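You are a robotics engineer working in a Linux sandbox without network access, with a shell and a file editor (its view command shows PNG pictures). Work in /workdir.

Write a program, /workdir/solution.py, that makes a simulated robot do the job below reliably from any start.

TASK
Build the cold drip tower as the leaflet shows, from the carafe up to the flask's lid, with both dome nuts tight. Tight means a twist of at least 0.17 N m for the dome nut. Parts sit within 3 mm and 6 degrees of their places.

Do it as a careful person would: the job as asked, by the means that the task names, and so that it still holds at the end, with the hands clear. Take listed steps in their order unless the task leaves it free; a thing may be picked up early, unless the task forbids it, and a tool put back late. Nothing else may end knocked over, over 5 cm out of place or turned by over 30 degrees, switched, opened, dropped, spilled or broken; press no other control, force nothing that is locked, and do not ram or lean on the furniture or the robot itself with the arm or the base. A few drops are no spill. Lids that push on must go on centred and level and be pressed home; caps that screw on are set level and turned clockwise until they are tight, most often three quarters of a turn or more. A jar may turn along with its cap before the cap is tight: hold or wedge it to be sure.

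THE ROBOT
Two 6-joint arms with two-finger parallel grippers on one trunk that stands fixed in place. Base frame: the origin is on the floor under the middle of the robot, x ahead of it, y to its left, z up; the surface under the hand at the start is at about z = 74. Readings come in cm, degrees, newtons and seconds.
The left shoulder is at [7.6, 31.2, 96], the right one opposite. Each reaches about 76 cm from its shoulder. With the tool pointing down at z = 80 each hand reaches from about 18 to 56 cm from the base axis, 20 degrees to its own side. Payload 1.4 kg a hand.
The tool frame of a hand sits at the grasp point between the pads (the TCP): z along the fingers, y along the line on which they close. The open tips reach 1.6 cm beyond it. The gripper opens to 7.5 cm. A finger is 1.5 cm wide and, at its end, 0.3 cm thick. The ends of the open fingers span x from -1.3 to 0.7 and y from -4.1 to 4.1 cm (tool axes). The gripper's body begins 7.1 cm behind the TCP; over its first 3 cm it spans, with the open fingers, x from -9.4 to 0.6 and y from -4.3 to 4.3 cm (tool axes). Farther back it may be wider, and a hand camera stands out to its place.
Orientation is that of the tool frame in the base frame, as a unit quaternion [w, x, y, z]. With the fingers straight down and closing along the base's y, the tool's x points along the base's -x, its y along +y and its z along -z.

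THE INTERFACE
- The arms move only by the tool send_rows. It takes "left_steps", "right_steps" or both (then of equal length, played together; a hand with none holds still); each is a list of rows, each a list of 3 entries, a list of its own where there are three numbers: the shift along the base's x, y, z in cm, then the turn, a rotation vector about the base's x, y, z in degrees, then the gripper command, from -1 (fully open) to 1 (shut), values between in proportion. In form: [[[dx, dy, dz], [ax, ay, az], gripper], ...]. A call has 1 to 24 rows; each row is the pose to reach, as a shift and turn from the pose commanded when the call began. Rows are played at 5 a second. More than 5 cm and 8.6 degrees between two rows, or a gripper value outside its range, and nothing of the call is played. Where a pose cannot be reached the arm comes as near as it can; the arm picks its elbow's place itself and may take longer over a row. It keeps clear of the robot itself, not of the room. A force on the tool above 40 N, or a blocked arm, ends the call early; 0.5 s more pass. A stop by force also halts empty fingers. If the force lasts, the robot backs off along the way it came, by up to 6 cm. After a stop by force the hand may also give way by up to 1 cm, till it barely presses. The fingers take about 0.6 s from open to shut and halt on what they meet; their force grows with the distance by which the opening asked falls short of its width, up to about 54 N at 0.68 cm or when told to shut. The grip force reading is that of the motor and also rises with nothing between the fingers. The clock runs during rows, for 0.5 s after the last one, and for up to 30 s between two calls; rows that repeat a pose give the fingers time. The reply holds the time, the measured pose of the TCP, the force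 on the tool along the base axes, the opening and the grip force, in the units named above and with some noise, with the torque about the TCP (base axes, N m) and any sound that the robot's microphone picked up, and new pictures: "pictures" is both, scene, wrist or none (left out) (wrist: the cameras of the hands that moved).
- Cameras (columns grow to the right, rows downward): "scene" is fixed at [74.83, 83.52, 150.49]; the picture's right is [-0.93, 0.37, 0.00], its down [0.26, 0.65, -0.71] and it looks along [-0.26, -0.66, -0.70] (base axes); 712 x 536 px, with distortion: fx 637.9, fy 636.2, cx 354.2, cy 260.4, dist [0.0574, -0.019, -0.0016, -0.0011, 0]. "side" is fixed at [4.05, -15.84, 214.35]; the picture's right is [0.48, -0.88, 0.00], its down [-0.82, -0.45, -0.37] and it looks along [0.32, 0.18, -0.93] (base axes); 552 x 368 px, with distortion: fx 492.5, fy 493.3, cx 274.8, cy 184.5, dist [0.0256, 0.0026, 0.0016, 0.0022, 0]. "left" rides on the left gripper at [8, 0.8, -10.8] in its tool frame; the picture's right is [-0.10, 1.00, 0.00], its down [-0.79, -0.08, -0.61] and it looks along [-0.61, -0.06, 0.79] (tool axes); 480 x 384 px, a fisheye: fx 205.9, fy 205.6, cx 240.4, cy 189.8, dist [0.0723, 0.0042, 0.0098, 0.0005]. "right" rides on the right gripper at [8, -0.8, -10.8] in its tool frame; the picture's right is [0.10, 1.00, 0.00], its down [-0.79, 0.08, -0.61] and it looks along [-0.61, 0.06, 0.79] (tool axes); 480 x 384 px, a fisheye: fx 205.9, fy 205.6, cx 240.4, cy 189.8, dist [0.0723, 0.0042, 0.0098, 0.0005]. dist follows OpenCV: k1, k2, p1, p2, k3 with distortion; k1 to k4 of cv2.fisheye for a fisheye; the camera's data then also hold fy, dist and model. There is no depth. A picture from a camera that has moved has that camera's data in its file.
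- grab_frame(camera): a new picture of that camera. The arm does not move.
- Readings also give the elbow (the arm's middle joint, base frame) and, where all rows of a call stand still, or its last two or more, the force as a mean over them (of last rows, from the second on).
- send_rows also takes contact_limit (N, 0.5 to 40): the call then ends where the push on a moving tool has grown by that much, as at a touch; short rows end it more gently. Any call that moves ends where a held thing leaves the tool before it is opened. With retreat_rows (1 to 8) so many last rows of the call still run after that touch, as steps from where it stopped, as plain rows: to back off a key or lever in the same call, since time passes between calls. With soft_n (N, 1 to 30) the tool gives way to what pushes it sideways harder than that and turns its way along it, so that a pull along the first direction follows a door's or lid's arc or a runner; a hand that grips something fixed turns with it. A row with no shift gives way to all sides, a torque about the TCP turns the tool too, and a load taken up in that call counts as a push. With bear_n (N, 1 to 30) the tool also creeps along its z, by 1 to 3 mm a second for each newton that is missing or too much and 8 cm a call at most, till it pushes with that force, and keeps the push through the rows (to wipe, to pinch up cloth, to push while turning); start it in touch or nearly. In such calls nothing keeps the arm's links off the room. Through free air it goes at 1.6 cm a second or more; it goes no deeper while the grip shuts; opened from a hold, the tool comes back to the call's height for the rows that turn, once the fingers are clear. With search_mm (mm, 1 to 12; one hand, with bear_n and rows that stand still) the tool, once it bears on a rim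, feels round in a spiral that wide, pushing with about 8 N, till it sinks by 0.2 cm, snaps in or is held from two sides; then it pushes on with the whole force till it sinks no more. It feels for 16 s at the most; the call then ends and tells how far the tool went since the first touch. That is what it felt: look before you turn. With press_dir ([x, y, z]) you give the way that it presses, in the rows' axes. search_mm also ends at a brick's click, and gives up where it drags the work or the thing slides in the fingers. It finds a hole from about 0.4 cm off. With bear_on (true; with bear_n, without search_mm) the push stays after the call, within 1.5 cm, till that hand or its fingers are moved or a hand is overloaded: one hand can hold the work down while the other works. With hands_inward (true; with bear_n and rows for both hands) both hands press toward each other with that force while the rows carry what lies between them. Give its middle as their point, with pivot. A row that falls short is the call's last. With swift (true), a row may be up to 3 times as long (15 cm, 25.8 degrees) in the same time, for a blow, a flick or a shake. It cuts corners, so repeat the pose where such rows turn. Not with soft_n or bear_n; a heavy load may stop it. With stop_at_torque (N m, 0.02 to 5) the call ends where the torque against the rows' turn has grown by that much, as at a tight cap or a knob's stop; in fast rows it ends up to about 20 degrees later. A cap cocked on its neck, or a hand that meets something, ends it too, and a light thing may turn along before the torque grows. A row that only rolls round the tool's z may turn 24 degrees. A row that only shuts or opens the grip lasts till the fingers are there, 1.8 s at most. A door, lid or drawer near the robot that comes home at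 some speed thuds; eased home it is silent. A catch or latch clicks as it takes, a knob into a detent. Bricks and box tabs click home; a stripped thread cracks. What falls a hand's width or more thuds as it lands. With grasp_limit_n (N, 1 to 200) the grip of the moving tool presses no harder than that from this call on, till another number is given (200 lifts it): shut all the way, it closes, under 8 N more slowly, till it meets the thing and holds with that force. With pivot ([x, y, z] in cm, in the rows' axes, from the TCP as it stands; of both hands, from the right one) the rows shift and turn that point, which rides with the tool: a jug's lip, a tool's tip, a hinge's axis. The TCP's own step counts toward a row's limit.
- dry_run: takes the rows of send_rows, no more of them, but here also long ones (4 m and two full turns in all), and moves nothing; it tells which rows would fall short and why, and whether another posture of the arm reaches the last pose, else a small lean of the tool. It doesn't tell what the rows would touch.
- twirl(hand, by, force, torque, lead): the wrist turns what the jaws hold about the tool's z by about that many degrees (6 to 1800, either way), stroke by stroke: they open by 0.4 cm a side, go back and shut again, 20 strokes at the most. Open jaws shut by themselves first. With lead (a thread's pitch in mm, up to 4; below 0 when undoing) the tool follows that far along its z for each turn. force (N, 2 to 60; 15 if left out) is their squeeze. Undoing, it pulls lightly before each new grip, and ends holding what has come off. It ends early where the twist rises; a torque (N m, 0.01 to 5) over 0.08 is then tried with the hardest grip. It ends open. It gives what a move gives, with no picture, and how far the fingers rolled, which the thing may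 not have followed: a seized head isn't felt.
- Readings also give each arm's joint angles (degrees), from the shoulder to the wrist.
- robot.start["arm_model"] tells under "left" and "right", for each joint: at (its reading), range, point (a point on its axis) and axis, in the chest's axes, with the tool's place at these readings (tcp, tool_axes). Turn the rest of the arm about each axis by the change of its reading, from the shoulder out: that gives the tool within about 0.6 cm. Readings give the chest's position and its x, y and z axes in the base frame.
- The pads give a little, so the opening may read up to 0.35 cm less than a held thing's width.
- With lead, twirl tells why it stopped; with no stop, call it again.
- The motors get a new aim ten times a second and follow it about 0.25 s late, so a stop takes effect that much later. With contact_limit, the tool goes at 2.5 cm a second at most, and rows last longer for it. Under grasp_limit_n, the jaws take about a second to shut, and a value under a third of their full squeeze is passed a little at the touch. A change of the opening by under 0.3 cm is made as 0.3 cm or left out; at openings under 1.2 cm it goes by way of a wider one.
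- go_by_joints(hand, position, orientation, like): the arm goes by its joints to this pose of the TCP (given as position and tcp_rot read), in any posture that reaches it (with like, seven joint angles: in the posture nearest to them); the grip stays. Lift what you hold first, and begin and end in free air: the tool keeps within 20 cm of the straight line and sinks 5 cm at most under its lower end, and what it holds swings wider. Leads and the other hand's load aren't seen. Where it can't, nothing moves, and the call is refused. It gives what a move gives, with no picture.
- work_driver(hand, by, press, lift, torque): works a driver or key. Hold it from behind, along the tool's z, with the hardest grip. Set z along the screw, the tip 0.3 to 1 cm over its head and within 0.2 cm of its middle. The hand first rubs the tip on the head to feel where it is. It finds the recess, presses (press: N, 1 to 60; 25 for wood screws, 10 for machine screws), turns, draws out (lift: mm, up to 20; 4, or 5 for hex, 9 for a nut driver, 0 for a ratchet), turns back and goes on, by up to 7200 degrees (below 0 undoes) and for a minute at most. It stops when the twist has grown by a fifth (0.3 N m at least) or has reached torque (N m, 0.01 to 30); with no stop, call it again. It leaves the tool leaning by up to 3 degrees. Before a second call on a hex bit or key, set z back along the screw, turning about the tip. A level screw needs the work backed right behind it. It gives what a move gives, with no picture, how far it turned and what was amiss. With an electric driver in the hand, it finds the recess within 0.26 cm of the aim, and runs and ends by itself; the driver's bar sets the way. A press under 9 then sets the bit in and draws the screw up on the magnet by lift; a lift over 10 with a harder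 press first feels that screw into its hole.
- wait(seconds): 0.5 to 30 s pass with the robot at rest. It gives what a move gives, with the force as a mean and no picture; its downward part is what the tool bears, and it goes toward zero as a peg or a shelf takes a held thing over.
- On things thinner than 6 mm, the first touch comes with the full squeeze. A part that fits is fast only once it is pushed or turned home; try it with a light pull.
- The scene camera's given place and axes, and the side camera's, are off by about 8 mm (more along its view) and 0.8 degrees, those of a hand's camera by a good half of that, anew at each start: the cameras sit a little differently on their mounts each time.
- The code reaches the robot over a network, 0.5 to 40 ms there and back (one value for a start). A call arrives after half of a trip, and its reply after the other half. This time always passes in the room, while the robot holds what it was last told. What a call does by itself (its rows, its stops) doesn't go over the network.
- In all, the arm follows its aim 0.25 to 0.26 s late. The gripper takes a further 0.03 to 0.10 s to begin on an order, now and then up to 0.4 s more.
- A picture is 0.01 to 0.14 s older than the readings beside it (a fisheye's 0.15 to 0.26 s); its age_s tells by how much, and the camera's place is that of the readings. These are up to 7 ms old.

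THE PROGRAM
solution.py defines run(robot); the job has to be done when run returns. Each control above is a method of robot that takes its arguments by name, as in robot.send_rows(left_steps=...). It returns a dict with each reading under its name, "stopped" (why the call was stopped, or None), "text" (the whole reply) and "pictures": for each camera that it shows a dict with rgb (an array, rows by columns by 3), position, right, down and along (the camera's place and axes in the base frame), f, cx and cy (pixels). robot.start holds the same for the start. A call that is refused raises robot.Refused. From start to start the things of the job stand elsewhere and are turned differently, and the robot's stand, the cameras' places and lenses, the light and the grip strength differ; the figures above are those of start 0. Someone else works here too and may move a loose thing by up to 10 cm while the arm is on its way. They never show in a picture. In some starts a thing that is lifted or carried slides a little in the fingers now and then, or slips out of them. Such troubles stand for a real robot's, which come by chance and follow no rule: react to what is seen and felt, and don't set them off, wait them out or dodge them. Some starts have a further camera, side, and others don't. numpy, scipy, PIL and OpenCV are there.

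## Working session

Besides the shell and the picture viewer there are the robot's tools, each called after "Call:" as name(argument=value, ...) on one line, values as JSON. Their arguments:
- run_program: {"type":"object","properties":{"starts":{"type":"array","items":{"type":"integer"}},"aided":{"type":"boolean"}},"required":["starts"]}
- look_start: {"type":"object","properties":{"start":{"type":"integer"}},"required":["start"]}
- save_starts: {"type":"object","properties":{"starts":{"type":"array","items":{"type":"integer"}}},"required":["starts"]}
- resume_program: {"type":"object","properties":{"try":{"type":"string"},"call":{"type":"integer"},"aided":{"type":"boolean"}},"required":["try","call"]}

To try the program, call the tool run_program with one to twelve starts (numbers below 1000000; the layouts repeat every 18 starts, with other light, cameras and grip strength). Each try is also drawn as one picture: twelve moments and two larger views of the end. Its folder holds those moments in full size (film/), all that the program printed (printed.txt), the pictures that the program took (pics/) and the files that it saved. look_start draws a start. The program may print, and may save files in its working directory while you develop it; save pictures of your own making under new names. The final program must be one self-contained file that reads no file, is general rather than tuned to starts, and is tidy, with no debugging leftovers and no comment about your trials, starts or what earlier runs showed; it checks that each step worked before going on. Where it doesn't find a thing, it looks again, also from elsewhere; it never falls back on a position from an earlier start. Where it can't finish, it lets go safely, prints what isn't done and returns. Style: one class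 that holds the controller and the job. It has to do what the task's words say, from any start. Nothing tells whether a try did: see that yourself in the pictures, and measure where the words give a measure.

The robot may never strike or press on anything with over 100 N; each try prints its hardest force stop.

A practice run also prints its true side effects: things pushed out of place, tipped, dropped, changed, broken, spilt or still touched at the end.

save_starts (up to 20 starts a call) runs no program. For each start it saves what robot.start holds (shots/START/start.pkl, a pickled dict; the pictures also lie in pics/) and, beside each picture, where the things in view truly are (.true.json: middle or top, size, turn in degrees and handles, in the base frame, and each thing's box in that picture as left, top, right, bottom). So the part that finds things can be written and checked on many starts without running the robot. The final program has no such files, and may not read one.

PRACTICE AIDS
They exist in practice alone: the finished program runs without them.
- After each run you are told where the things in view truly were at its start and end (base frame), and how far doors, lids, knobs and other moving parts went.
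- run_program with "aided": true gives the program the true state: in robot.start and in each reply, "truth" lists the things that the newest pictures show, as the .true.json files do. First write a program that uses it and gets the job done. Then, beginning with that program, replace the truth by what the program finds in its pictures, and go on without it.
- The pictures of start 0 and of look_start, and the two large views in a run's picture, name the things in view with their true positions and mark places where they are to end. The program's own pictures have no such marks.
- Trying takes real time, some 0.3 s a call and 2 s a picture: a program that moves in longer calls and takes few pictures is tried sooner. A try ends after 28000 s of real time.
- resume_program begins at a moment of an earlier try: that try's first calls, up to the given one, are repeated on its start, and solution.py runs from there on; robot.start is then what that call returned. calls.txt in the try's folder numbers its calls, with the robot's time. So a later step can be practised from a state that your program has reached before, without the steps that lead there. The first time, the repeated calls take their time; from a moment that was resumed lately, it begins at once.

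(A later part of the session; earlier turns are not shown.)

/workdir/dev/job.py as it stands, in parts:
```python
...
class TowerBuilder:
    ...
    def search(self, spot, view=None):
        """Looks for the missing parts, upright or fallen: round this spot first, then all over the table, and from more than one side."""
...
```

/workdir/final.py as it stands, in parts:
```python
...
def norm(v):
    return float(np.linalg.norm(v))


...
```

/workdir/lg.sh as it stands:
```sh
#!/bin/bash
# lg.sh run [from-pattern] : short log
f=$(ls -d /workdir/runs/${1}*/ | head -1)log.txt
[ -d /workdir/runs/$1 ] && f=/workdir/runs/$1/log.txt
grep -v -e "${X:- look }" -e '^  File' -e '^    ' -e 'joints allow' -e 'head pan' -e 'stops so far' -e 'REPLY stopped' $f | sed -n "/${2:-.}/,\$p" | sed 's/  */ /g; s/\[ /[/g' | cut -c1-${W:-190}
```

```bash
cd /workdir/dev; grep -n "def find_again" -A22 ../runs/063_start210/solution.py | cut -c1-200 | head -60; cat mk.py 2>/dev/null | head -5; cat ../mk.py | cut -c1-200
```

```text
2461:    def find_again(self, thing):
2462-        """Looks for a thing that may have moved or turned over: where it was, then round there, then all over the table."""
2463-        spot = middle_of(thing)
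2464-        window = spread_for(thing, 0.8, 0.8, 10, 5) if spot[2] > TABLE + 6 or thing.name == 'shelf' else spread_for(thing, 0.6, 0.3, 6)
2465-        self.loosen(thing, window)
2466-        view = self.survey_from(nearer_side(spot), spot, 0, CLOSE_UP, thing)
2467-        seen = view and self.sight(view, thing, window) and thing.share > SURE_SHARE
2468-        self.forget(thing)
2469-        if seen and thing.name in TUMBLES and spot[2] < TABLE + 6:
2470-            options = self.candidates(view, thing.name, middle_of(thing), 2.5, True)
2471-            seen = not options or options[0].quality < FIND_QUALITY or options[0].thing.T[:3, 2] @ thing.T[:3, 2] > 0.85
2472-        if seen:
2473-            self.things.append(thing)
2474-            thing.doubted = False
2475-        else:
2476-            self.refuted.append(thing)
2477-            self.search(spot, view)
2478-
2479-    def fit_tower(self, view, T, window):
2480-        """Lays the outline of the tower's frame on a picture, beginning with the base at T."""
2481-        others = [thing for thing in self.blockers(None) if not among(thing, self.tower)]
2482-
2483-        def outline_at(T):
--
2801:    def find_again(s,thing): s.say('FIND AGAIN',thing.name,thing.T[:3,3]); super().find_again(thing)
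2802-    def lose(s,side,thing): s.say('LOST',thing.name,thing.T[:3,3],'gap',s.gap(side)); super().lose(side,thing)
2803-    def find_tower(s): s.say('FIND TOWER'); super().find_tower(); s.say(s.off(s.tower[0]))
2804-    def take(s,reply):
2805-        super().take(reply)
2806-        for k,v in reply.items():
2807-            if k not in KNOWN and not k.startswith(('left_','right_','stops so','stopped in','head pan')) and 'joints allow' not in k: s.say('REPLY',k,v)
2808-    def play(s,paths,**o):
2809-        c=super().play(paths,**o)
2810-        if c: s.say('CUT',c)
2811-        return c
2812-    def save(s,tag=None):
2813-        st={k:v for k,v in vars(s).items() if k not in('robot','reply','lastview','lastpic')}; st['old_reply']={k:x for k,x in s.reply.items() if k not in('pictures','truth')}
2814-        pickle.dump((s.robot.n,st),open(f'state_{tag or len(s.tower)-1}.pkl','wb')); s.say('== saved',tag or len(s.tower)-1)
2815-    def add_part(s,step): s.step=step; super().add_part(step); s.save()
2816-    def move_base(s): r=super().move_base(); s.say('base moved',r,s.tower[0].T[:3,3]); s.save(); return r
2817-    def survey(s):
2818-        if not s.tower: super().survey(); s.save('survey')
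2819-    def pass_over(s,t,m):
2820-        s.say('PASS',t.name,t.holder,m.place[:3,3],'lean %.0f'%lean_of(m.place)); g=inverse(m.grasp); super().pass_over(t,m); s.say(' passed gap',s.gap(t.holder),'grip moved',twist_between(g,t.gr
2821-    def find(s,view,names,*a,**k):
2822-        n=len(s.P); s.shares=[]; super().find(view,names,*a,**k)
2823-        s.say(f'  f{s.nframe} find',view.side[0],names,' '.join(s.shares),' | '.join(f'{t.name} '+(s.off(t) if t.name!='tray' else f'{t.T[:2,3]} {heading(t.T[:3,0]):.0f}') for t in s.things+s.tra
# mk.py        -> final.py and solution.py (pure);  mk.py dev -> solution.py with the logging wrapper appended
import sys,re
D='/workdir/dev/'
HEAD='''"""Builds a cold drip tower with two arms, guided by the cameras on the hands.

Solid models of the parts are fitted to the edges in the pictures. The base is first slid to where both hands can reach
the whole tower; then the parts go on in the leaflet's order, and each is checked in its place before the next."""

'''
def strip(n): return re.sub(r'^from (geo|arm|shapes|vision|plan|job) import \*\n','',open(D+n+'.py').read(),flags=re.M).strip('\n')
body=HEAD+'\n\n\n'.join(strip(n) for n in ('geo','arm','shapes','vision','plan','job'))
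pure=body+'\n\n\ndef run(robot):\n    TowerBuilder(robot).build()\n'
open('/workdir/final.py','w').write(pure)
if sys.argv[1:]==['dev']:
    dev=strip('debug').replace("sys.path.insert(0,'/workdir/dev')\n",'').replace('import dv,world\n','').replace('dv.NAMES','NAMES')
    names=[l for l in open(D+'dv.py') if l.startswith('NAMES=')][0]
    pure=body+'\n\n\n'+names+dev+'\n'
open('/workdir/solution.py','w').write(pure)
print(len(pure.splitlines()),'lines')
```

```bash
cd /workdir; ./lg.sh 063_start205 "saved 7" | head -50 | cut -c1-220; cat dev/o1.py; cd dev; timeout 300 python3 o1.py 063_start205/state_t2 2>&1 | tail -30
```

```text
[338 506s] == saved 7
[338 506s] TROUBLE RuntimeError('no hand can take the spacer to its place') fetch:2182 < add_part:2431 < add_part:2815 < noted:2776
[338 506s] == saved t2
[338 506s] FIND AGAIN spacer [45.51 10.27 76.18]
[341 514s] TROUBLE RuntimeError('no hand can take the spacer to its place') fetch:2182 < add_part:2431 < add_part:2815 < noted:2776
[341 514s] == saved t3
[341 514s] FIND AGAIN spacer [45.49 10.29 76.2 ]
[343 517s] TROUBLE RuntimeError('no hand can take the spacer to its place') fetch:2182 < add_part:2431 < add_part:2815 < noted:2776
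[343 517s] == saved t4
[343 517s] FIND AGAIN spacer [45.53 10.25 76.16]
[345 520s] TROUBLE RuntimeError('no hand can take the spacer to its place') fetch:2182 < add_part:2431 < add_part:2815 < noted:2776
[345 520s] == saved t5
[345 520s] FIND AGAIN spacer [45.57 10.22 76.1 ]
[347 523s] TROUBLE RuntimeError('no hand can take the spacer to its place') fetch:2182 < add_part:2431 < add_part:2815 < noted:2776
[347 523s] == saved t6
[347 523s] FIND AGAIN spacer [45.62 10.18 76.07]
[349 526s] TROUBLE RuntimeError('no hand can take the spacer to its place') fetch:2182 < add_part:2431 < add_part:2815 < noted:2776
[349 526s] == saved t7
[349 526s] FIND AGAIN spacer [45.71 10.16 76.15]
[351 530s] TROUBLE RuntimeError('no hand can take the spacer to its place') fetch:2182 < add_part:2431 < add_part:2815 < noted:2776
[351 530s] == saved t8
import os; os.environ['OMP_NUM_THREADS']=os.environ['OPENBLAS_NUM_THREADS']='1'
from debug import *
import sys
def desc(p):
    if p.worst<=0: return f'NONE {p.worst:.2f}'
    T=p.thing.T@p.grasp
    return f'{p.side} az {azimuth_of(T):.0f} tilt {180-lean_of(T):.0f} depth {p.how.depth} worst {p.worst:.2f} picking {p.picking:.2f} '+('END ' if p.how is SHELF_END else '')+(f'aside {p.aside.support.T[:3,3]} {p.aside.leans[1]}' if p.aside else '')+(f'meet {p.meeting.place[:3,3]} lean {lean_of(p.meeting.place):.0f}' if p.meeting else '')
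if __name__=='__main__':
  for path in sys.argv[1:]:
    b=offline('/workdir/runs/'+path+'.pkl')
    step=next_step(b.tower); t=time.time()
    p=b.plan_from_table(step)
    print(path,step.name,[x.T[:3,3] for x in b.things if x.name==step.name and not among(x,b.tower)],desc(p),'%.1fs'%(time.time()-t))
063_start205/state_t2 spacer [array([45.51, 10.27, 76.18])] NONE -9.00 1.5s
```

```bash
cd /workdir; sed -n 215,500p dev/plan.py
```

```text
# How wide a fallen part is where it can be taken, and at which of its heights that is.
GIRTHS = dict(carafe=(5.84, 2.8, 1.6, 4.2), beaker=(5.6, 3.0, 4.5), flask=(5.78, 4.5, 6.5), spacer=(1.58, 2.5, 4.0), collar=(5.0, 1.5),
              dish=(5.8, 1.15), filter=(4.74, 0.3), seal=(3.52, 0.7), lid=(5.88, 1.0), valve=(4.96, 3.05), nut=(2.4, 0.6))

# Fingers that spread in a shelf's hole hold it firmly only while they are so deep in it that their gap stays under this.
DEEP_GAP = 2.78

# The leaflet: each part, what it sits on, on which rod, and how high.
LEAFLET = (('carafe', 'base', 0, BASE_TOP - 0.55), ('collar', 'carafe', 0, 7.69), ('shelf', 'base', 0, SLEEVE_TOP),
           ('beaker', 'shelf', 0, 0.0), ('filter', 'beaker', 0, 1.68), ('dish', 'beaker', 0, 6.54),
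           ('spacer', 'base', 1, SLEEVE_TOP + 1.2), ('spacer', 'base', -1, SLEEVE_TOP + 1.2), ('shelf', 'base', 0, SLEEVE_TOP + 11.7),
           ('nut', 'base', 1, SLEEVE_TOP + 12.9), ('nut', 'base', -1, SLEEVE_TOP + 12.9), ('valve', 'shelf', 0, -0.97),
           ('seal', 'valve', 0, 2.6), ('flask', 'seal', 0, 0.3), ('lid', 'flask', 0, 8.85))
HARDEST_PRESS, BASE_LIFT, LONGEST_LEAD, ROD_OPENING = 28.0, 5.3, 4.8, 5.5
FINGERTIP = np.array([0.65, 0, 1.62])
SPINS = [pose(yaw(angle)) for angle in np.arange(0, 360, 7.5)]


def next_step(tower):
    """The leaflet's step that follows on this much of the tower."""
    name, on, rod, height = LEAFLET[len(tower) - 1]
    entry = ROD_TOP - height if on == 'base' and name != 'carafe' else HANDLING[name].entry
    return Record(name=name, support=[thing for thing in tower if thing.name == on][-1],
                  offset=np.array([rod * ROD_SPAN, 0, height]), entry=entry, short=HANDLING[name].short, leeway=0.6 if entry > 10 else 0.3,
                  leans=((entry - 2.4, entry + 1.6), (0, 10 * (name == 'shelf'))), footing=np.zeros(2))


def step_aside(name, T, lean=0):
    """The step that stands a part here for the time being; it may be let go leaning on its edge."""
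    footing = np.minimum(SHAPES[name].outer.corners[:, :2].max(0), RIB_SPAN)
    return Record(name=name, support=Record(T=T), offset=np.zeros(3), entry=1.5, short=0.3, leans=((0,), (lean,)), footing=footing)


def place_of(step):
    return pose(yaw(heading(step.support.T[:3, 0])), apply(step.support.T, step.offset))


def tower_at(site, count):
    """So many parts of the tower as the leaflet has them, from a base at this site up."""
    tower = [body('base', site)]
    while len(tower) < count:
        step = next_step(tower)
        tower.append(body(step.name, place_of(step)))
    return tower


def hovering(step, T, height):
    """The tool's pose that has a part so high over its place, from the pose T that has it there.

    Round the tops of the rods a shelf leans about its long axis, which leaves its holes in line and adds to the reach."""
    place, lean, axis = place_of(step), np.interp(height, *step.leans), toward(azimuth_of(T) + 90)
    if not step.footing.any():
        axis = place[:3, 0] * np.sign(place[:3, 0] @ axis)
    edge = norm(axis @ place[:3, 1::-1] * step.footing) * np.sin(np.radians(abs(lean)))
    return raised(about(place[:3, 3], -lean * axis) @ T, height + edge)


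def makeshifts(thing, cramped=False):
    """The ways to hold a part that serve for moving it to a handier place. On a fallen one the fingertips reach a depth past its axis.

    Where the part stands cramped, the fingers open less and take it higher up."""
    if cramped and thing.shape.round:
        return [varied(how, opened=min(how.opened, how.width + 1.0), heights=[height + 0.4 * (not how.depth) for height in how.heights])
                for how in makeshifts(thing)]
    how = HANDLING[thing.name]
    if fallen(thing):
        width, *heights = GIRTHS[thing.name]
        tilts = [tilt + sign * lean_of(thing.T) for tilt in (25, 40, 10, -5, 52) for sign in (1, -1)]
        return [varied(handling(width, heights, tilts, how.squeeze, how.entry, rise=3.0), press=how.press, depth=depth)
                for depth in (1.2, 0.7, 0.3)]
    if thing.name == 'shelf':
        return [SHELF_END, varied(how, heights=(-0.5, 0.1), tilts=(27, 18, 34, 41))]
    return [varied(how, tilts=ANY_TILT)]


def trust(how, height, tilt):
    """How far a grip can be relied on, on the scale of comfort: a shelf tips on fingers that are steep or shallow in it."""
    if how.inside:
        return np.interp(tilt, (30, 33, 39, 45), (3, 0.8, 0.4, 0.25)) * (1 if height < -0.3 else 0.2)
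    return 2 * how.depth if how.depth else 3.0


def fingertips_at(point, azimuth, tilt):
    axes = tool_axes(azimuth, tilt)
    return pose(axes, point - axes @ FINGERTIP)


def grasp_frame(how, height, tilt):
    """The tool's pose in a part's frame, coming from the part's -x."""
    if how.depth:
        axes = tool_axes(0, tilt)
        return pose(axes, height * UP - axes @ (FINGERTIP - [0.5 + 0.45 * how.depth, 0, how.depth]))
    along = how.along + np.interp(tilt, (-12, 0, 18, 30, 55, 90), (-0.85, -0.6, -0.25, 0, 0, 0.7))
    return fingertips_at([0.032 * tilt - 0.85 if how.inside else along, 0, height], 0, tilt)


def standoff(thing, grasp):
    """The pose above a grasp from which the fingertips just clear the thing."""
    axis = thing.T[:3, 2] if thing.name == 'shelf' or thing.holder else UP
    top = (apply(thing.T, thing.shape.outer.corners) @ axis).max()
    return shifted(grasp, (top + 2.8 - grasp[:3, 3] @ axis) * axis)


def backed(T, distance):
    return shifted(T, -distance * toward(azimuth_of(T)))


def leaving(thing, how, T):
    """The poses by which a hand withdraws from a part that it has let go."""
    up = raised(T, how.rise)
    return [up] if how is SHELF_END or how.depth else [up, backed(up, min(thing.shape.radius, 3) + 2.5)]


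def pick_stations(thing, how, grasp):
    above = standoff(thing, grasp)
    return [(grasp, how.width)] * how.inside + [(T, how.opened) for T in (grasp, (grasp + above) / 2, above, raised(grasp, 4.5))]


def seat_stations(thing, how, T, step):
    way_down = [hovering(step, T, height) for height in np.linspace(step.entry + 2, step.short, 2 + int(step.entry / 2))]
    way_off = way_down[-1:] + leaving(thing, how, way_down[-1])
    return [(A, how.released) for A in way_off[:1]] + [(A, how.width) for A in way_down] + [(A, how.released) for A in way_off[1:]]


def best_pose(side, candidates, stations_of, scene):
    """The most comfortable of these tool poses, with a liking for those that point away from the shoulder."""
    best = -9.0, None
    aside = [abs(wrap(azimuth_of(T) - heading(T[:3, 3] - SHOULDERS[side]))) / 90 + abs(T[2, 1]) for T in candidates]
    for k in np.argsort(aside):
        if aside[k] < 1.2 and 3 - aside[k] > best[0]:
            score = ease(side, stations_of(candidates[k]), scene)
            score -= aside[k] * np.clip(score - 1, 0.1, 1)
            best = max(best, (score, candidates[k]), key=lambda pair: pair[0])
    return best


def seat_pose(side, thing, how, grip, step, scene):
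    """The best pose of the tool that puts a thing, which it holds at this grip, in its place."""
    candidates = [place_of(step) @ spin @ inverse(grip) for spin in (SPINS if thing.shape.round else SPINS[::24])]
    return best_pose(side, candidates, lambda T: seat_stations(thing, how, T, step), scene)


def grasps_on(thing, hows, sides, scene):
    """The ways in which these hands can take a thing where it lies, the best first."""
    options = []
    for how, side in itertools.product(hows, sides):
        across = max(abs(heading(thing.T[:3, 3] - SHOULDERS[side])) - 40, 0) / 50
        for (rank, tilt), (level, height) in itertools.product(enumerate(how.tilts), enumerate(how.heights)):
            grasps = [thing.T @ spin @ grasp_frame(how, height, tilt) for spin in (SPINS[::24] if how is SHELF_END else SPINS)]
            for choice in [grasps] if thing.shape.round else [[T] for T in grasps]:
                picking, T = best_pose(side, choice, lambda T: pick_stations(thing, how, T), scene)
                if picking > 0:
                    options.append(Record(thing=thing, how=how, side=side, grasp=inverse(thing.T) @ T,
                                          picking=min(picking, trust(how, height, tilt)), dislike=0.1 * rank + 0.4 * level + across))
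    return sorted(options, key=lambda option: option.dislike - min(option.picking, 2))


def plan_transfer(options, step, scene):
    """The one of these grasps that best suits both the thing where it lies and its place."""
    best = Record(score=-9.0, worst=-9.0)
    for option in options:
        if min(option.picking, 2) - option.dislike > best.score:
            seating, _ = seat_pose(option.side, option.thing, option.how, inverse(option.grasp), step, scene)
            worst = min(option.picking, seating)
            score = min(worst, 2) + 0.1 * max(option.picking, seating) - 0.3 - option.dislike * np.clip(worst, 0.2, 1)
            if score > best.score:
                best = Record(score=score, worst=worst, aside=None, meeting=None, **vars(option))
    return best


def known_table(trays):
    """The corners of what is table for certain: no nearer than the trays, and no farther out."""
    corners = np.vstack([apply(tray.T, tray.shape.outer.corners) for tray in trays])
    return corners[:, :2].min(0), np.array([np.inf, corners[:, 1].max()])


def inset(points, table):
    """How far all these points keep within the edges of the known table."""
    return min((points[..., :2] - table[0]).min(), (table[1] - points[..., :2]).min())


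def spots_for(thing, others, trays, holders):
    """Free places, some way apart, where a part can stand for a while, the handiest first."""
    points = balls_of(others)[:, :3]
    if thing.name in ('valve', 'flask'):
        return [home for name, home in holders if name == thing.name]
    if thing.name == 'shelf':
        spots = [tray_frame(trays[1]) @ pose(yaw(90 + angle), [x, 0, RIB_TOP]) for x in RIB_PAIRS for angle in (0, 12, -12, 24, -24)]
    else:
        points, table, spots = np.vstack([points, ridges_of(trays, holders)[:, :3]]), known_table(trays), []
        for cell in table_cells((24, -44), (66, 54), 1.5):
            on_tray = min(beyond(tray, cell) for tray in trays) < 0
            if on_tray or inset(thing.shape.outer.corners + cell - [2, 0, 0], table) > 0:
                spots.append(pose(None, cell + on_tray * TRAY_FLOOR * UP))
    gaps = [beyond(body(thing.name, T), points).min() for T in spots]
    costs = [norm((T[:2, 3] - [42, 0]) * [1, 0.3]) - 2 * min(gap, 5) for T, gap in zip(spots, gaps)]
    chosen = []
    for k in np.argsort(costs, kind='stable'):
        if gaps[k] > 1.5 and all(thing.name == 'shelf' or pose_distance(spots[k], T) > 3.5 for T in chosen):
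            chosen.append(spots[k])
    return chosen


def steps_aside(name, spots, leans):
    return [step_aside(name, spot, lean) for lean in leans for spot in spots[:100]]


def meeting_place(holds, scene):
    """A pose over the table, low and little leaned, for a part that each hand has at its (pose in the part's frame, gap) pairs."""
    random, places = np.random.default_rng(2), []
    side = next(iter(holds))
    for *point, swerve, tilt, roll in random.uniform([28, -28, TABLE + 12, -70, 0, -100], [54, 38, TABLE + 48, 70, 100, 100], (6000, 6)):
        place = pose(tool_axes(heading(point - SHOULDERS[side]) + swerve, tilt, roll), point) @ inverse(holds[side][0][0])
        joints = {hand: posture(hand, place @ stations[0][0]) for hand, stations in holds.items()}
        if all(arm and arm.margin > 15 for arm in joints.values()):
            wrists = sum(np.abs(arm.angles[3:]).sum() for arm in joints.values())
            overhang = max(EDGE_GAP - inset(place[:3, 3], scene.table), 0)
            places.append((point[2] + lean_of(place) / 4 + wrists / 12 + 3 * overhang, place, joints))
    for _, place, joints in sorted(places, key=lambda entry: entry[0])[:300]:
        balls = {hand: np.vstack([scene.balls, np.c_[link_balls(joints[OTHER[hand]])]]) + [0, 0, 0, 3] for hand in holds}
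        if all(ease(hand, [(place @ T, gap) for T, gap in holds[hand]], varied(scene, balls=balls[hand])) > 2 for hand in holds):
            return place
    return None


def parting(T):
    """The pose to which a hand draws back along its fingers."""
    return T @ pose(None, [0, 0, -8])


def plan_pass(options, sides, step, scene):
    """The one of these grasps from which the other hand can best take a part over in the air, and how and where it does."""
    how, thing, passes = HANDLING[step.name], body(step.name, np.eye(4)), []

    @lru_cache(maxsize=None)
    def seating(side, tilt, height, spin):
        comfort, _ = seat_pose(side, thing, how, inverse(SPINS[spin] @ grasp_frame(how, height, tilt)), step, scene)
        return max(comfort if side in sides else 0, 0.3 * thing.shape.round)

    for option in options:
        giver, taker = option.side, OTHER[option.side]
        for (rank, tilt), height, spin in itertools.product(enumerate(how.tilts), how.heights, range(0, len(SPINS), 2)):
            worst = min(option.picking, trust(how, height, tilt), seating(taker, tilt, height, spin * (not thing.shape.round)))
            grasp = SPINS[spin] @ grasp_frame(how, height, tilt)
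            holds = {taker: [(T, how.opened) for T in (grasp, raised(grasp, 2), standoff(thing, grasp), parting(standoff(thing, grasp)))],
                     giver: [(option.grasp, option.how.width), (option.grasp, option.how.released),
                             (parting(option.grasp), option.how.released)]}
            pairs = [(hold, holds[giver][0]) for hold in holds[taker][:3]] + [((grasp, how.width), hold) for hold in holds[giver][:2]]
            for a, b in pairs:
                worst = worst if worst < 0.25 else min(worst, hands_apart((taker, *a), (giver, *b)))
            if worst >= 0.25:
                passes.append((worst - 0.05 * rank - 0.2 * option.dislike, worst, option, grasp, holds))
    for _, worst, option, grasp, holds in sorted(passes, key=lambda entry: -entry[0])[:24:2]:
        place = meeting_place(holds, scene)
        if place is not None:
            return Record(worst=min(worst, 0.8), aside=None, meeting=Record(place=place, grasp=grasp), **vars(option))
    return Record(worst=-9.0)


def plan_relay(options, spots, sides, step, scene):
    """The grasp and the spot by which a part gets to where it can be taken for its step."""
    best, tries = Record(worst=0.0, aside=None), 0
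    for aside in steps_aside(step.name, spots, (0, 12, -8, 24) if step.name == 'shelf' else (0,)):
        first = plan_transfer(options[:12], aside, scene)
        if first.worst > best.worst + 0.1:
            thing = body(step.name, aside.support.T)
            onward = plan_transfer(grasps_on(thing, [HANDLING[step.name]], sides, scene), step, scene).worst
            if onward < min(first.worst, 0.5) and step.name == 'shelf' and tries < 3:
                onward = max(onward, plan_pass(grasps_on(thing, [SHELF_END], SIDES, scene)[:4], sides, step, scene).worst - 0.2)
            best = max(best, varied(first, worst=min(first.worst, onward), aside=aside), key=lambda plan: plan.worst)
            tries += 1
        if best.worst > 1 or tries == 12:
            break
    return best


def plan_rake(shelf, tray, scene):
    """The hand, its pose with the shut fingertips in a shelf's hole, and the pull that draws it nearer, clear of the ribs."""
    side, hole = nearer_side(shelf.T[:3, 3]), apply(shelf.T, 0.55 * UP)
    x, y, _ = apply(inverse(tray_frame(tray)), hole)
    pull = tray_frame(tray)[:3, :3] @ [min(RIB_PAIRS[1] - 1.5 - x, -3.5), 2 * RIB_SPAN * np.sign(y) * (abs(y) > 8.5) - y, 0]
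    pull *= min(8 / norm(pull), 1)
    poses = [fingertips_at(hole, heading(hole - SHOULDERS[side]), tilt) for tilt in range(36, 60)]
    scores = [min(ease(side, [(A, 0) for A in (T, raised(T, 3.5), shifted(T, pull))], scene), 1) for T in poses]
    return Record(side=side, T=poses[np.argmax(scores)], pull=pull) if max(scores) > 0.3 and x > RIB_PAIRS[1] - 4 else None
```

```bash
cd /workdir; X=zzzz ./lg.sh 063_start205 "saved 6" | head -75 | cut -c1-200
```

```text
[250 385s] == saved 6
[250 385s] pick spacer right az -3 tilt 52 worst 1.0 [48.95 -33.03 74.4 ]
[252 392s] f117 look r spac:0.98/1.0/64 valv:0.98/1.0/133 shel:0.74/0.9/135 nut:1.00/1.0/53 spac:0.93/0.9/100 err[0.44 -0.29 0.06] lean 0.1/0
[255 395s] f118 look r valv:0.81/0.8/137 spac:1.00/1.0/68 shel:0.87/0.7/110 nut:0.97/1.0/94 spac:0.96/0.9/102 err[0.44 -0.28 0.06] lean 0.1/0
[259 402s] CUT stopped in row 6 (right hand): the held thing left the tool; the commanded pose is now the measured one
[259 402s] TROUBLE RuntimeError('stopped in row 6 (right hand): the held thing left the tool; the commanded pose is now the measured one') drive:1866 < follow:1871 < glide:1875 < pick:2060 <
[259 402s] == saved t1
[259 402s] LOST spacer [48.87 -33. 78.65] gap 0.0
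[260 402s] FIND AGAIN spacer [48.87 -33. 74.4 ]
[263 406s] f119 look r base:0.92/0.8/75 shel:0.93/0.9/40 spac:0.96/0.9/56 shel:0.83/1.0/118 
[263 406s] TRUTH elsewhere spacer [45.8, -32.4, 81.4] tilt 32 yaw -94.0
[263 406s] f120 find r ['spacer'] 
[265 408s] f120 look r base:0.86/0.9/115 shel:0.90/0.9/57 spac:1.00/0.9/50 shel:0.82/1.0/100 
[265 408s] f121 find r ['spacer'] spac:0.91/0.6/22 spacer err[-4.34 3.29 -2.59] lean 89.0/0
[265 408s] FIND AGAIN spacer [50.21 -9.54 76.92]
[268 415s] f121 look r base:0.92/0.8/136 shel:0.86/0.9/98 beak:0.87/1.0/15 spac:0.93/0.9/56 
[268 415s] f122 find r ['spacer'] spac:0.96/0.6/26 spacer err[-5.02 3.54 -2.24] lean 84.5/0
[268 415s] FIND AGAIN spacer [49.49 -8.92 76.85]
[270 418s] f122 look r base:0.91/0.9/139 shel:0.87/0.9/85 spac:0.97/0.9/59 beak:-? 
[270 418s] f123 find r ['spacer'] 
[272 420s] f123 look r base:0.85/0.8/140 shel:0.94/0.9/87 beak:0.86/0.9/17 cara:0.79/1.0/27 
[272 420s] f124 find r ['spacer'] 
[274 424s] f124 look l shel:0.94/0.9/35 base:0.94/0.8/66 flas:0.88/0.7/71 lid:0.71/1.0/87 
[274 424s] f125 find l ['spacer'] spac:1.00/0.5/23 spacer err[-3.37 26.69 -3.29] lean 95.9/0
[274 424s] FIND AGAIN spacer [40.72 14.22 76.86]
[276 429s] f125 look l shel:0.89/0.8/85 base:0.87/0.8/154 beak:-? cara:0.83/0.9/36 
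[276 429s] f126 find l ['spacer'] 
[278 432s] f126 look l shel:0.96/0.9/95 base:0.86/0.8/150 beak:0.84/0.9/15 cara:0.81/1.0/30 
[278 432s] f127 find l ['spacer'] 
[280 436s] f127 look l shel:0.96/0.9/36 base:0.95/0.8/67 flas:0.85/0.7/83 lid:0.83/1.0/87 
[280 436s] f128 find l ['spacer'] spac:1.00/0.5/23 spacer err[-3.39 26.69 -3.28] lean 95.8/0
[280 436s] FIND AGAIN spacer [40.69 14.2 76.85]
[282 441s] f128 look l base:0.86/0.8/153 shel:0.90/0.8/83 beak:-? cara:0.86/0.9/32 
[282 441s] f129 find l ['spacer'] 
[284 444s] f129 look l shel:0.95/0.9/93 base:0.84/0.8/150 beak:0.84/0.9/14 cara:0.79/1.0/28 
[284 444s] f130 find l ['spacer'] 
[286 448s] f130 look l shel:0.96/0.9/34 base:0.93/0.8/68 flas:0.86/0.7/83 lid:0.84/1.0/87 
[286 448s] f131 find l ['spacer'] spac:0.73/0.7/51 spacer err[-4.42 24.29 1.71] lean 6.0/0
[286 448s] FIND AGAIN spacer [44.62 11.97 76.09]
[288 453s] f131 look l shel:0.93/0.9/112 base:0.85/0.8/158 beak:0.94/0.8/28 cara:0.86/1.0/35 
[288 453s] pick spacer right az 34 tilt 52 worst 1.1 [49.66 -12.98 74.41]
[290 458s] f132 look r base:0.77/0.9/199 shel:0.97/0.8/84 valv:0.97/1.0/69 cara:0.84/0.9/43 spac:0.98/0.9/99 err[0.36 -0.17 0.06] lean 0.1/0
[293 460s] f133 look r valv:0.95/1.0/154 base:0.74/0.9/208 shel:0.93/0.8/61 cara:0.83/0.9/46 spac:1.00/0.9/102 err[0.35 -0.18 0.06] lean 0.1/0
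[298 467s] f134 look r valv:0.93/1.0/155 base:0.79/0.9/213 shel:0.89/0.6/71 cara:0.81/0.8/50 spac*:0.88/0.8/83 err[0.42 -0.27 0. ] lean 2.1/2
[298 467s] gap 1.57 grip moved [-0.23 0.05 0.13 -0.12 -0.12 0.14]
[298 467s] seat spacer
[302 476s] f135 look r beak:-? dish:1.00/1.0/24 filt:-? spac:-? base:0.90/0.9/46 spac*:0.89/0.8/91 err[0.2 -0.23 0.16] lean 1.4/1
[303 476s] f136 look l shel:0.90/0.8/94 beak:0.92/0.8/34 spac:0.83/0.6/25 cara:0.90/1.0/25 base:0.85/0.8/168 spac*:0.90/0.8/49 err[0.25 -0.19 0.11] lean 1.1/1
[303 476s] miss [1.2 1.14 -15.02 0.92 -0.58 0. ] true [-1.13 -1.11 14.96] 1 F [-1.5, -1.0, -3.2] lag [0.33 0.44 0.74] gap 1.57
[305 478s] f137 look r beak:-? dish:1.00/1.0/37 filt:-? spac:-? base:0.79/0.7/35 spac*:0.93/0.8/83 err[0.26 -0.22 0.07] lean 1.8/2
[306 478s] f138 look l shel:0.92/0.8/96 beak:0.94/0.8/33 spac:0.92/0.6/25 cara:0.80/1.0/24 base:0.82/0.8/166 spac*:0.80/0.7/42 err[0.28 -0.2 0.05] lean 2.0/2
[306 478s] miss [0.55 0.41 -13.37 1.48 -1.31 0. ] true [-0.43 -0.31 13.36] 2 F [1.9, 1.5, 0.6] lag [0.31 0.27 0.99] gap 1.57
[308 479s] f139 look r beak:-? dish:1.00/1.0/17 filt:-? spac:-? base:0.76/0.7/45 spac*:0.88/0.7/91 err[0.33 -0.19 0.1 ] lean 0.3/0
[309 479s] f140 look l shel:0.90/0.9/96 beak:0.91/0.8/33 spac:0.92/0.6/27 cara:0.83/1.0/23 base:0.84/0.9/167 spac*:0.78/0.7/40 err[0.34 -0.18 0.07] lean 0.2/0
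[309 479s] miss [0.08 -0.13 -13.29 0.22 -0.09 0. ] true [-0.14 0.09 13.26] 0 F [2.8, 2.7, 1.1] lag [0.3 0.18 1.3 ] gap 1.57
[311 481s] f141 look r beak:-? dish:1.00/1.0/17 filt:-? spac:-? base:0.79/0.8/44 spac*:0.87/0.7/90 err[0.29 -0.24 0.12] lean 0.3/0
[312 481s] f142 look l shel:0.92/0.8/96 beak:0.89/0.8/33 spac:0.91/0.7/37 cara:0.94/1.0/25 base:0.84/0.9/167 spac*:0.81/0.7/39 err[0.29 -0.24 0.11] lean 0.3/0
[312 481s] miss [0.03 -0.08 -13.32 0.18 -0.18 0. ] true [-0.04 0.09 13.26] 0 F [-1.1, 0.4, -0.9] lag [0.27 0.11 1.37] gap 1.57
[314 483s] f143 look r beak:-? dish:1.00/1.0/42 filt:-? spac:-? base:0.79/0.8/34 spac*:0.92/0.8/84 err[0.31 -0.23 0.08] lean 0.2/0
[315 483s] f144 look l shel:0.92/0.8/97 beak:0.91/0.8/32 spac:0.82/0.6/23 cara:0.91/1.0/25 base:0.80/0.9/153 spac*:0.85/0.8/41 err[0.32 -0.22 0.14] lean 0.1/0
[315 483s] miss [-0. 0.09 -12.35 0.01 -0.09 0. ] true [-0.04 -0.11 12.26] 0 F [1.5, 1.5, -0.5] lag [0.23 0.19 1.19] gap 1.57
[317 486s] f145 look r shel:0.97/1.0/32 beak:-? dish:0.84/0.9/133 filt:-? base:0.81/0.7/30 spac*:0.88/0.7/90 err[0.24 -0.2 0.06] lean 0.1/0
[318 486s] f146 look l shel:0.91/0.8/96 beak:0.91/0.8/34 spac:0.85/0.6/27 cara:0.78/1.0/24 base:0.80/0.9/145 spac*:0.92/0.9/37 err[0.23 -0.2 0.06] lean 0.1/0
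[318 486s] miss [-0.01 0.07 -8.47 0.01 -0.13 0. ] true [0.06 -0.11 8.46] 0 F [1.5, 2.2, -0.2] lag [0.3 0.14 1.2 ] gap 1.57
[320 489s] f147 look r shel:0.95/1.0/58 beak:0.96/0.8/50 dish:0.89/0.9/176 filt:-? base:0.88/0.6/19 spac*:0.88/0.8/94 err[0.32 -0.17 0.06] lean 0.4/1
[321 489s] f148 look l shel:0.90/0.8/96 beak:0.92/0.9/35 spac:0.89/0.7/36 cara:0.77/1.0/23 base:0.84/0.8/138 spac*:0.97/0.8/44 err[0.31 -0.19 0.05] lean 0.6/1
[321 489s] miss [-0.03 0.01 -4.76 -0.53 0.38 0. ] true [-0.04 -0.11 4.76] 1 F [1.0, 1.9, -0.6] lag [0.24 0.17 1.06] gap 1.57
[323 492s] f149 look r shel:0.93/0.9/81 beak:0.93/0.9/74 dish:0.74/0.8/144 filt:-? base:0.82/0.7/27 spac*:0.87/0.7/86 err[0.28 -0.16 0.06] lean 1.7/1
[324 492s] f150 look l shel:0.89/0.8/96 beak:0.88/0.9/36 spac:0.86/0.7/37 cara:0.78/1.0/24 base:0.77/0.8/139 spac*:0.95/0.8/44 err[0.31 -0.13 0.07] lean 1.1/1
[324 492s] miss [-0.06 -0.07 -1.88 -0.89 0.65 0. ] true [-0.04 -0.11 1.86] 1 F [0.7, 1.1, -0.6] lag [0.35 0.06 0.34] gap 1.57
[326 494s] f151 look r shel:0.89/0.9/89 beak:0.89/0.9/83 dish:0.75/0.8/146 filt:-? base:0.90/1.0/20 spac*:0.91/0.8/83 err[0.21 -0.25 0.01] lean 1.3/1
[327 494s] f152 look l shel:0.90/0.8/92 beak:0.91/0.9/34 spac:0.89/0.7/37 cara:0.91/1.0/24 base:0.85/0.8/130 spac*:0.90/0.7/43 err[0.22 -0.23 0. ] lean 1.0/1
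[327 494s] miss [-0.07 -0.08 -0.52 -0.82 0.61 0. ] true [0.06 -0.01 0.56] 1 F [-0.8, 0.7, -0.2] lag [0.29 0.13 0.55] gap 1.57
[329 496s] f153 look r shel:0.90/0.8/89 beak:0.87/0.9/85 dish:0.80/0.8/146 filt:-? base:0.84/0.9/22 spac*:0.90/0.7/83 err[0.19 -0.17 -0.02] lean 1.2/1
[330 496s] f154 look l shel:0.88/0.8/93 beak:0.90/0.9/33 spac:0.84/0.7/34 cara:0.80/1.0/23 base:0.84/0.8/130 spac*:0.92/0.7/43 err[0.21 -0.15 -0.02] lean 0.9/1
```

```bash
cd /workdir/dev; grep -n "TRUTH" ../runs/063_start205/log.txt | cut -c1-150; python3 show.py 063_start205 all 0 118 119 120 121 123 132; grep -n "def overlap" -A14 shapes.py; grep -n "def alike" -A6 shapes.py; grep -n "def all_rests" -B2 -A22 shapes.py
```

```text
216:[263 406s] TRUTH elsewhere spacer [45.8, -32.4, 81.4] tilt 32 yaw -94.0
288:[337 506s] TRUTH elsewhere spacer [42.4, -32.5, 75.7] tilt 84 yaw -100.0
185:def overlap(a, b):
186-    reach = sum(thing.shape.outer.corners[:, 1].max() for thing in (a, b))
187-    stacked = 'tray' in (a.name, b.name) or 'base' in (a.name, b.name) and (a.shape.round or b.shape.round)
188-    return not stacked and norm((middle_of(a) - middle_of(b))[:2]) < (0.55 if fallen(a) or fallen(b) else 0.8) * reach
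189-
190-
191-def alike(a, b):
192-    """Whether two things stand or lie in about the same place and in the same way."""
193-    return norm(middle_of(a) - middle_of(b)) < 1.2 and a.T[:3, 2] @ b.T[:3, 2] > 0.7
194-
195-
196-def within(thing, vessel):
197-    """Whether this is the filter down in the beaker, where its faint edges are lost among those of the glass."""
198-    x, y, z = apply(inverse(vessel.T), thing.T[:3, 3])
199-    return (thing.name, vessel.name) == ('filter', 'beaker') and np.hypot(x, y) < 1 and z < vessel.shape.height - 0.3
191:def alike(a, b):
192-    """Whether two things stand or lie in about the same place and in the same way."""
193-    return norm(middle_of(a) - middle_of(b)) < 1.2 and a.T[:3, 2] @ b.T[:3, 2] > 0.7
194-
195-
196-def within(thing, vessel):
197-    """Whether this is the filter down in the beaker, where its faint edges are lost among those of the glass."""
174-
175-
176:def all_rests(name):
177-    rests, skin = upright_rests(name), np.vstack([solid.skin for solid in SHAPES[name].solids])
178-    for tilt in TUMBLES.get(name, ()):
179-        for angle in range(0, 360, 360 if tilt == 180 else 10):
180-            R = yaw(angle) @ turn([0, tilt, 0])
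181-            rests.append(pose(R, -np.append(R[:2] @ SHAPES[name].middle, (skin @ R[2]).min())))
182-    return rests
183-
184-
185-def overlap(a, b):
186-    reach = sum(thing.shape.outer.corners[:, 1].max() for thing in (a, b))
187-    stacked = 'tray' in (a.name, b.name) or 'base' in (a.name, b.name) and (a.shape.round or b.shape.round)
188-    return not stacked and norm((middle_of(a) - middle_of(b))[:2]) < (0.55 if fallen(a) or fallen(b) else 0.8) * reach
189-
190-
191-def alike(a, b):
192-    """Whether two things stand or lie in about the same place and in the same way."""
193-    return norm(middle_of(a) - middle_of(b)) < 1.2 and a.T[:3, 2] @ b.T[:3, 2] > 0.7
194-
195-
196-def within(thing, vessel):
197-    """Whether this is the filter down in the beaker, where its faint edges are lost among those of the glass."""
198-    x, y, z = apply(inverse(vessel.T), thing.T[:3, 3])
```

View /workdir/v/s.png

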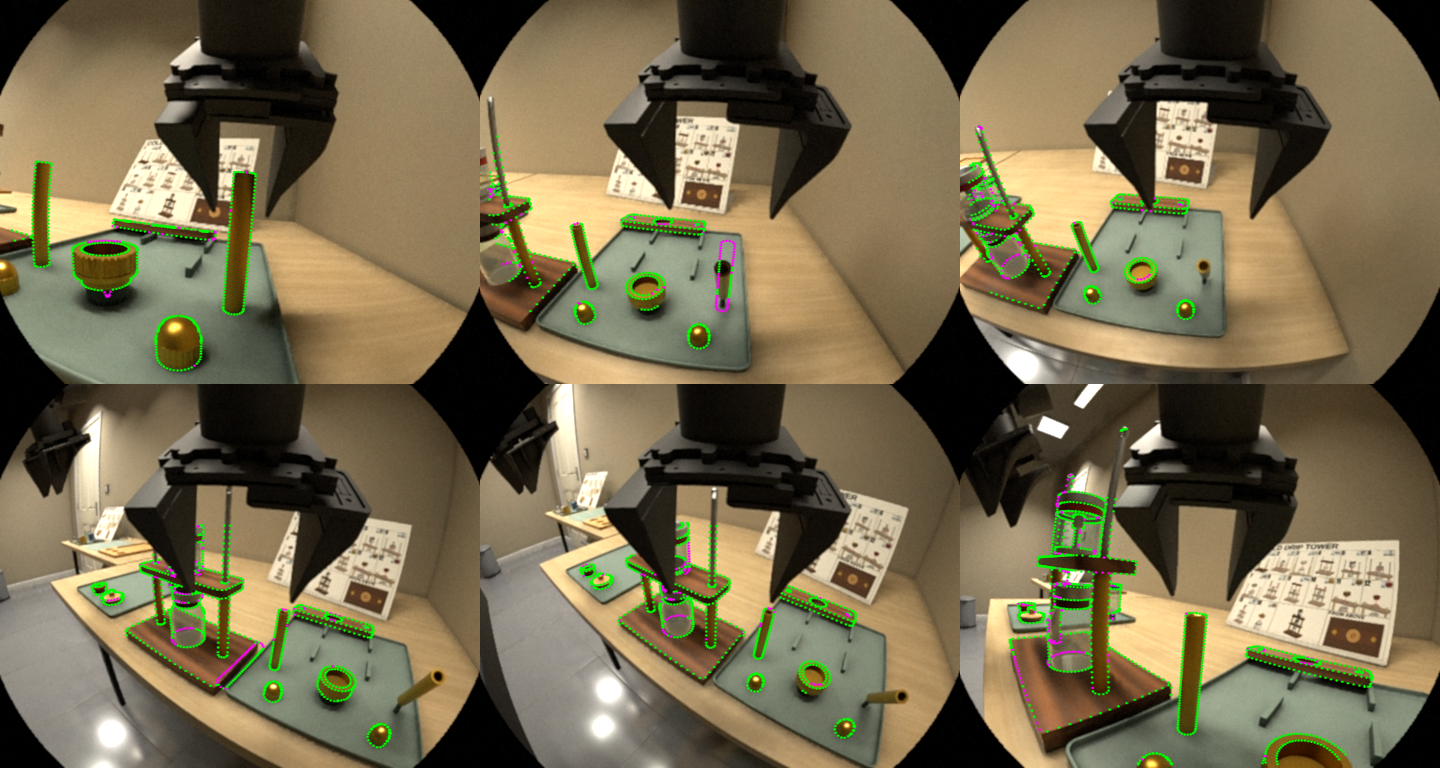

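```bash
cd /workdir; cat > dev/fq.py <<'E'
import sys,re,glob,numpy as np
for d in sorted(sum([glob.glob(f'/workdir/runs/{a}*/log.txt') for a in sys.argv[1:]],[])):
    on=False
    for l in open(d):
        if 'saved survey' in l: on=True
        m=re.search(r'(f\d+) find (\w) \[(.*?)\] (\w+):([\d.]+)/([\d.]+)/(\d+)\S* (\w+) err\[(.*?)\] lean ([\d.]+)/(\d+)',l)
        if on and m:
            e=np.linalg.norm([float(x) for x in m.group(9).split()]); sh,ti,c=map(float,m.group(5,6,7))
            print('REAL ' if e<2 else 'FALSE',d.split('/')[3],m.group(1),m.group(8),'q %.2f'%(sh*(.4+.6*ti)*c/(c+2)),sh,ti,int(c),'lean',m.group(10),m.group(11))
E
python3 dev/fq.py 051 055 059 063 | sort -k1,1 -k4,4 -k6,6n | awk '{printf "%s %s %s %s q%s s%s t%s n%s L%d/%s\n",$1,substr($2,1,3) substr($2,10),$3,$4,$6,$7,$8,$9,$11,$12}' | column -c 200 | cut -c1-200; grep -n "^TUMBLES" -A2 dev/shapes.py; grep -n "def fallen" -A3 dev/*.py | head -5; grep -n "def upright_rests" -A8 dev/shapes.py; grep -n "^PEG\|^ROD_SPAN\|SLEEVE_TOP =" dev/shapes.py; grep -n "def ridges_of" -A16 dev/*.py | grep -v _0 | head -24 | cut -c1-200
```

```text
119:TUMBLES = dict(carafe=(90,), beaker=(90,), flask=(90, 180), spacer=(90,), collar=(42, 90, 180), dish=(180,), filter=(112,),
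120-               seal=(73, 180), lid=(144,), valve=(38, 90, 180), nut=(90, 180))
121-
dev/final_060.py:392:def fallen(thing):
dev/final_060.py-393-    return bool(thing.shape.round and lean_of(thing.T) > 27)
dev/final_060.py-394-
dev/final_060.py-395-
--
171:def upright_rests(name):
172-    """The poses in which a thing stands as it is laid out, relative to the point of the floor under its middle."""
173-    return [pose(yaw(angle), UP * (name == 'shelf')) for angle in ([0] if SHAPES[name].round else np.arange(0, 180, 7.5))]
174-
175-
176-def all_rests(name):
177-    rests, skin = upright_rests(name), np.vstack([solid.skin for solid in SHAPES[name].solids])
178-    for tilt in TUMBLES.get(name, ()):
179-        for angle in range(0, 360, 360 if tilt == 180 else 10):
15:PEG_ROW, PEG_SPAN = -5.6, 20.1
17:ROD_SPAN, ROD_TOP, SLEEVE_TOP, BASE_TOP = 7.8, 27.6, 13.5, 2.15
--
dev/plan.py:27:def ridges_of(trays, holders):
dev/plan.py-28-    """Balls along the trays' rims, along the ribs of the right-hand one on which the shelves lie, and round the pegs and cups."""
dev/plan.py-29-    points = [np.zeros((0, 3))]
dev/plan.py-30-    for tray in trays:
dev/plan.py-31-        corners = np.array([[1, 1, 1], [-1, 1, 1], [-1, -1, 1], [1, -1, 1]]) * (tray.shape.outer.corners.max(0) - 0.3)
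dev/plan.py-32-        points += [apply(tray.T, np.linspace(corners[k - 1], corners[k], 40)) for k in range(4)]
dev/plan.py-33-    for tray, x, y in itertools.product(trays[1:], RIB_PAIRS, (-RIB_SPAN, RIB_SPAN)):
dev/plan.py-34-        points.append(apply(tray_frame(tray), np.linspace([x - 2.7, y, RIB_TOP - 0.3], [x + 2.7, y, RIB_TOP - 0.3], 9)))
dev/plan.py-35-    balls = [solid_balls(HOLDERS[name]) + [*home[:3, 3], 0] for name, home in holders]
dev/plan.py-36-    return np.vstack(balls + [np.pad(np.vstack(points), ((0, 0), (0, 1)), constant_values=0.3)])
dev/plan.py-37-
dev/plan.py-38-
dev/plan.py-39-def balls_of(things, swell=0.0):
dev/plan.py-40-    return np.vstack([np.zeros((0, 4))] + [np.c_[apply(t.T, t.shape.balls[:, :3]), t.shape.balls[:, 3] + swell] for t in things])
dev/plan.py-41-
dev/plan.py-42-
dev/plan.py-43-def arm_balls(side, T, gap):
--
--
--
--
--
--bash: column: command not found
```

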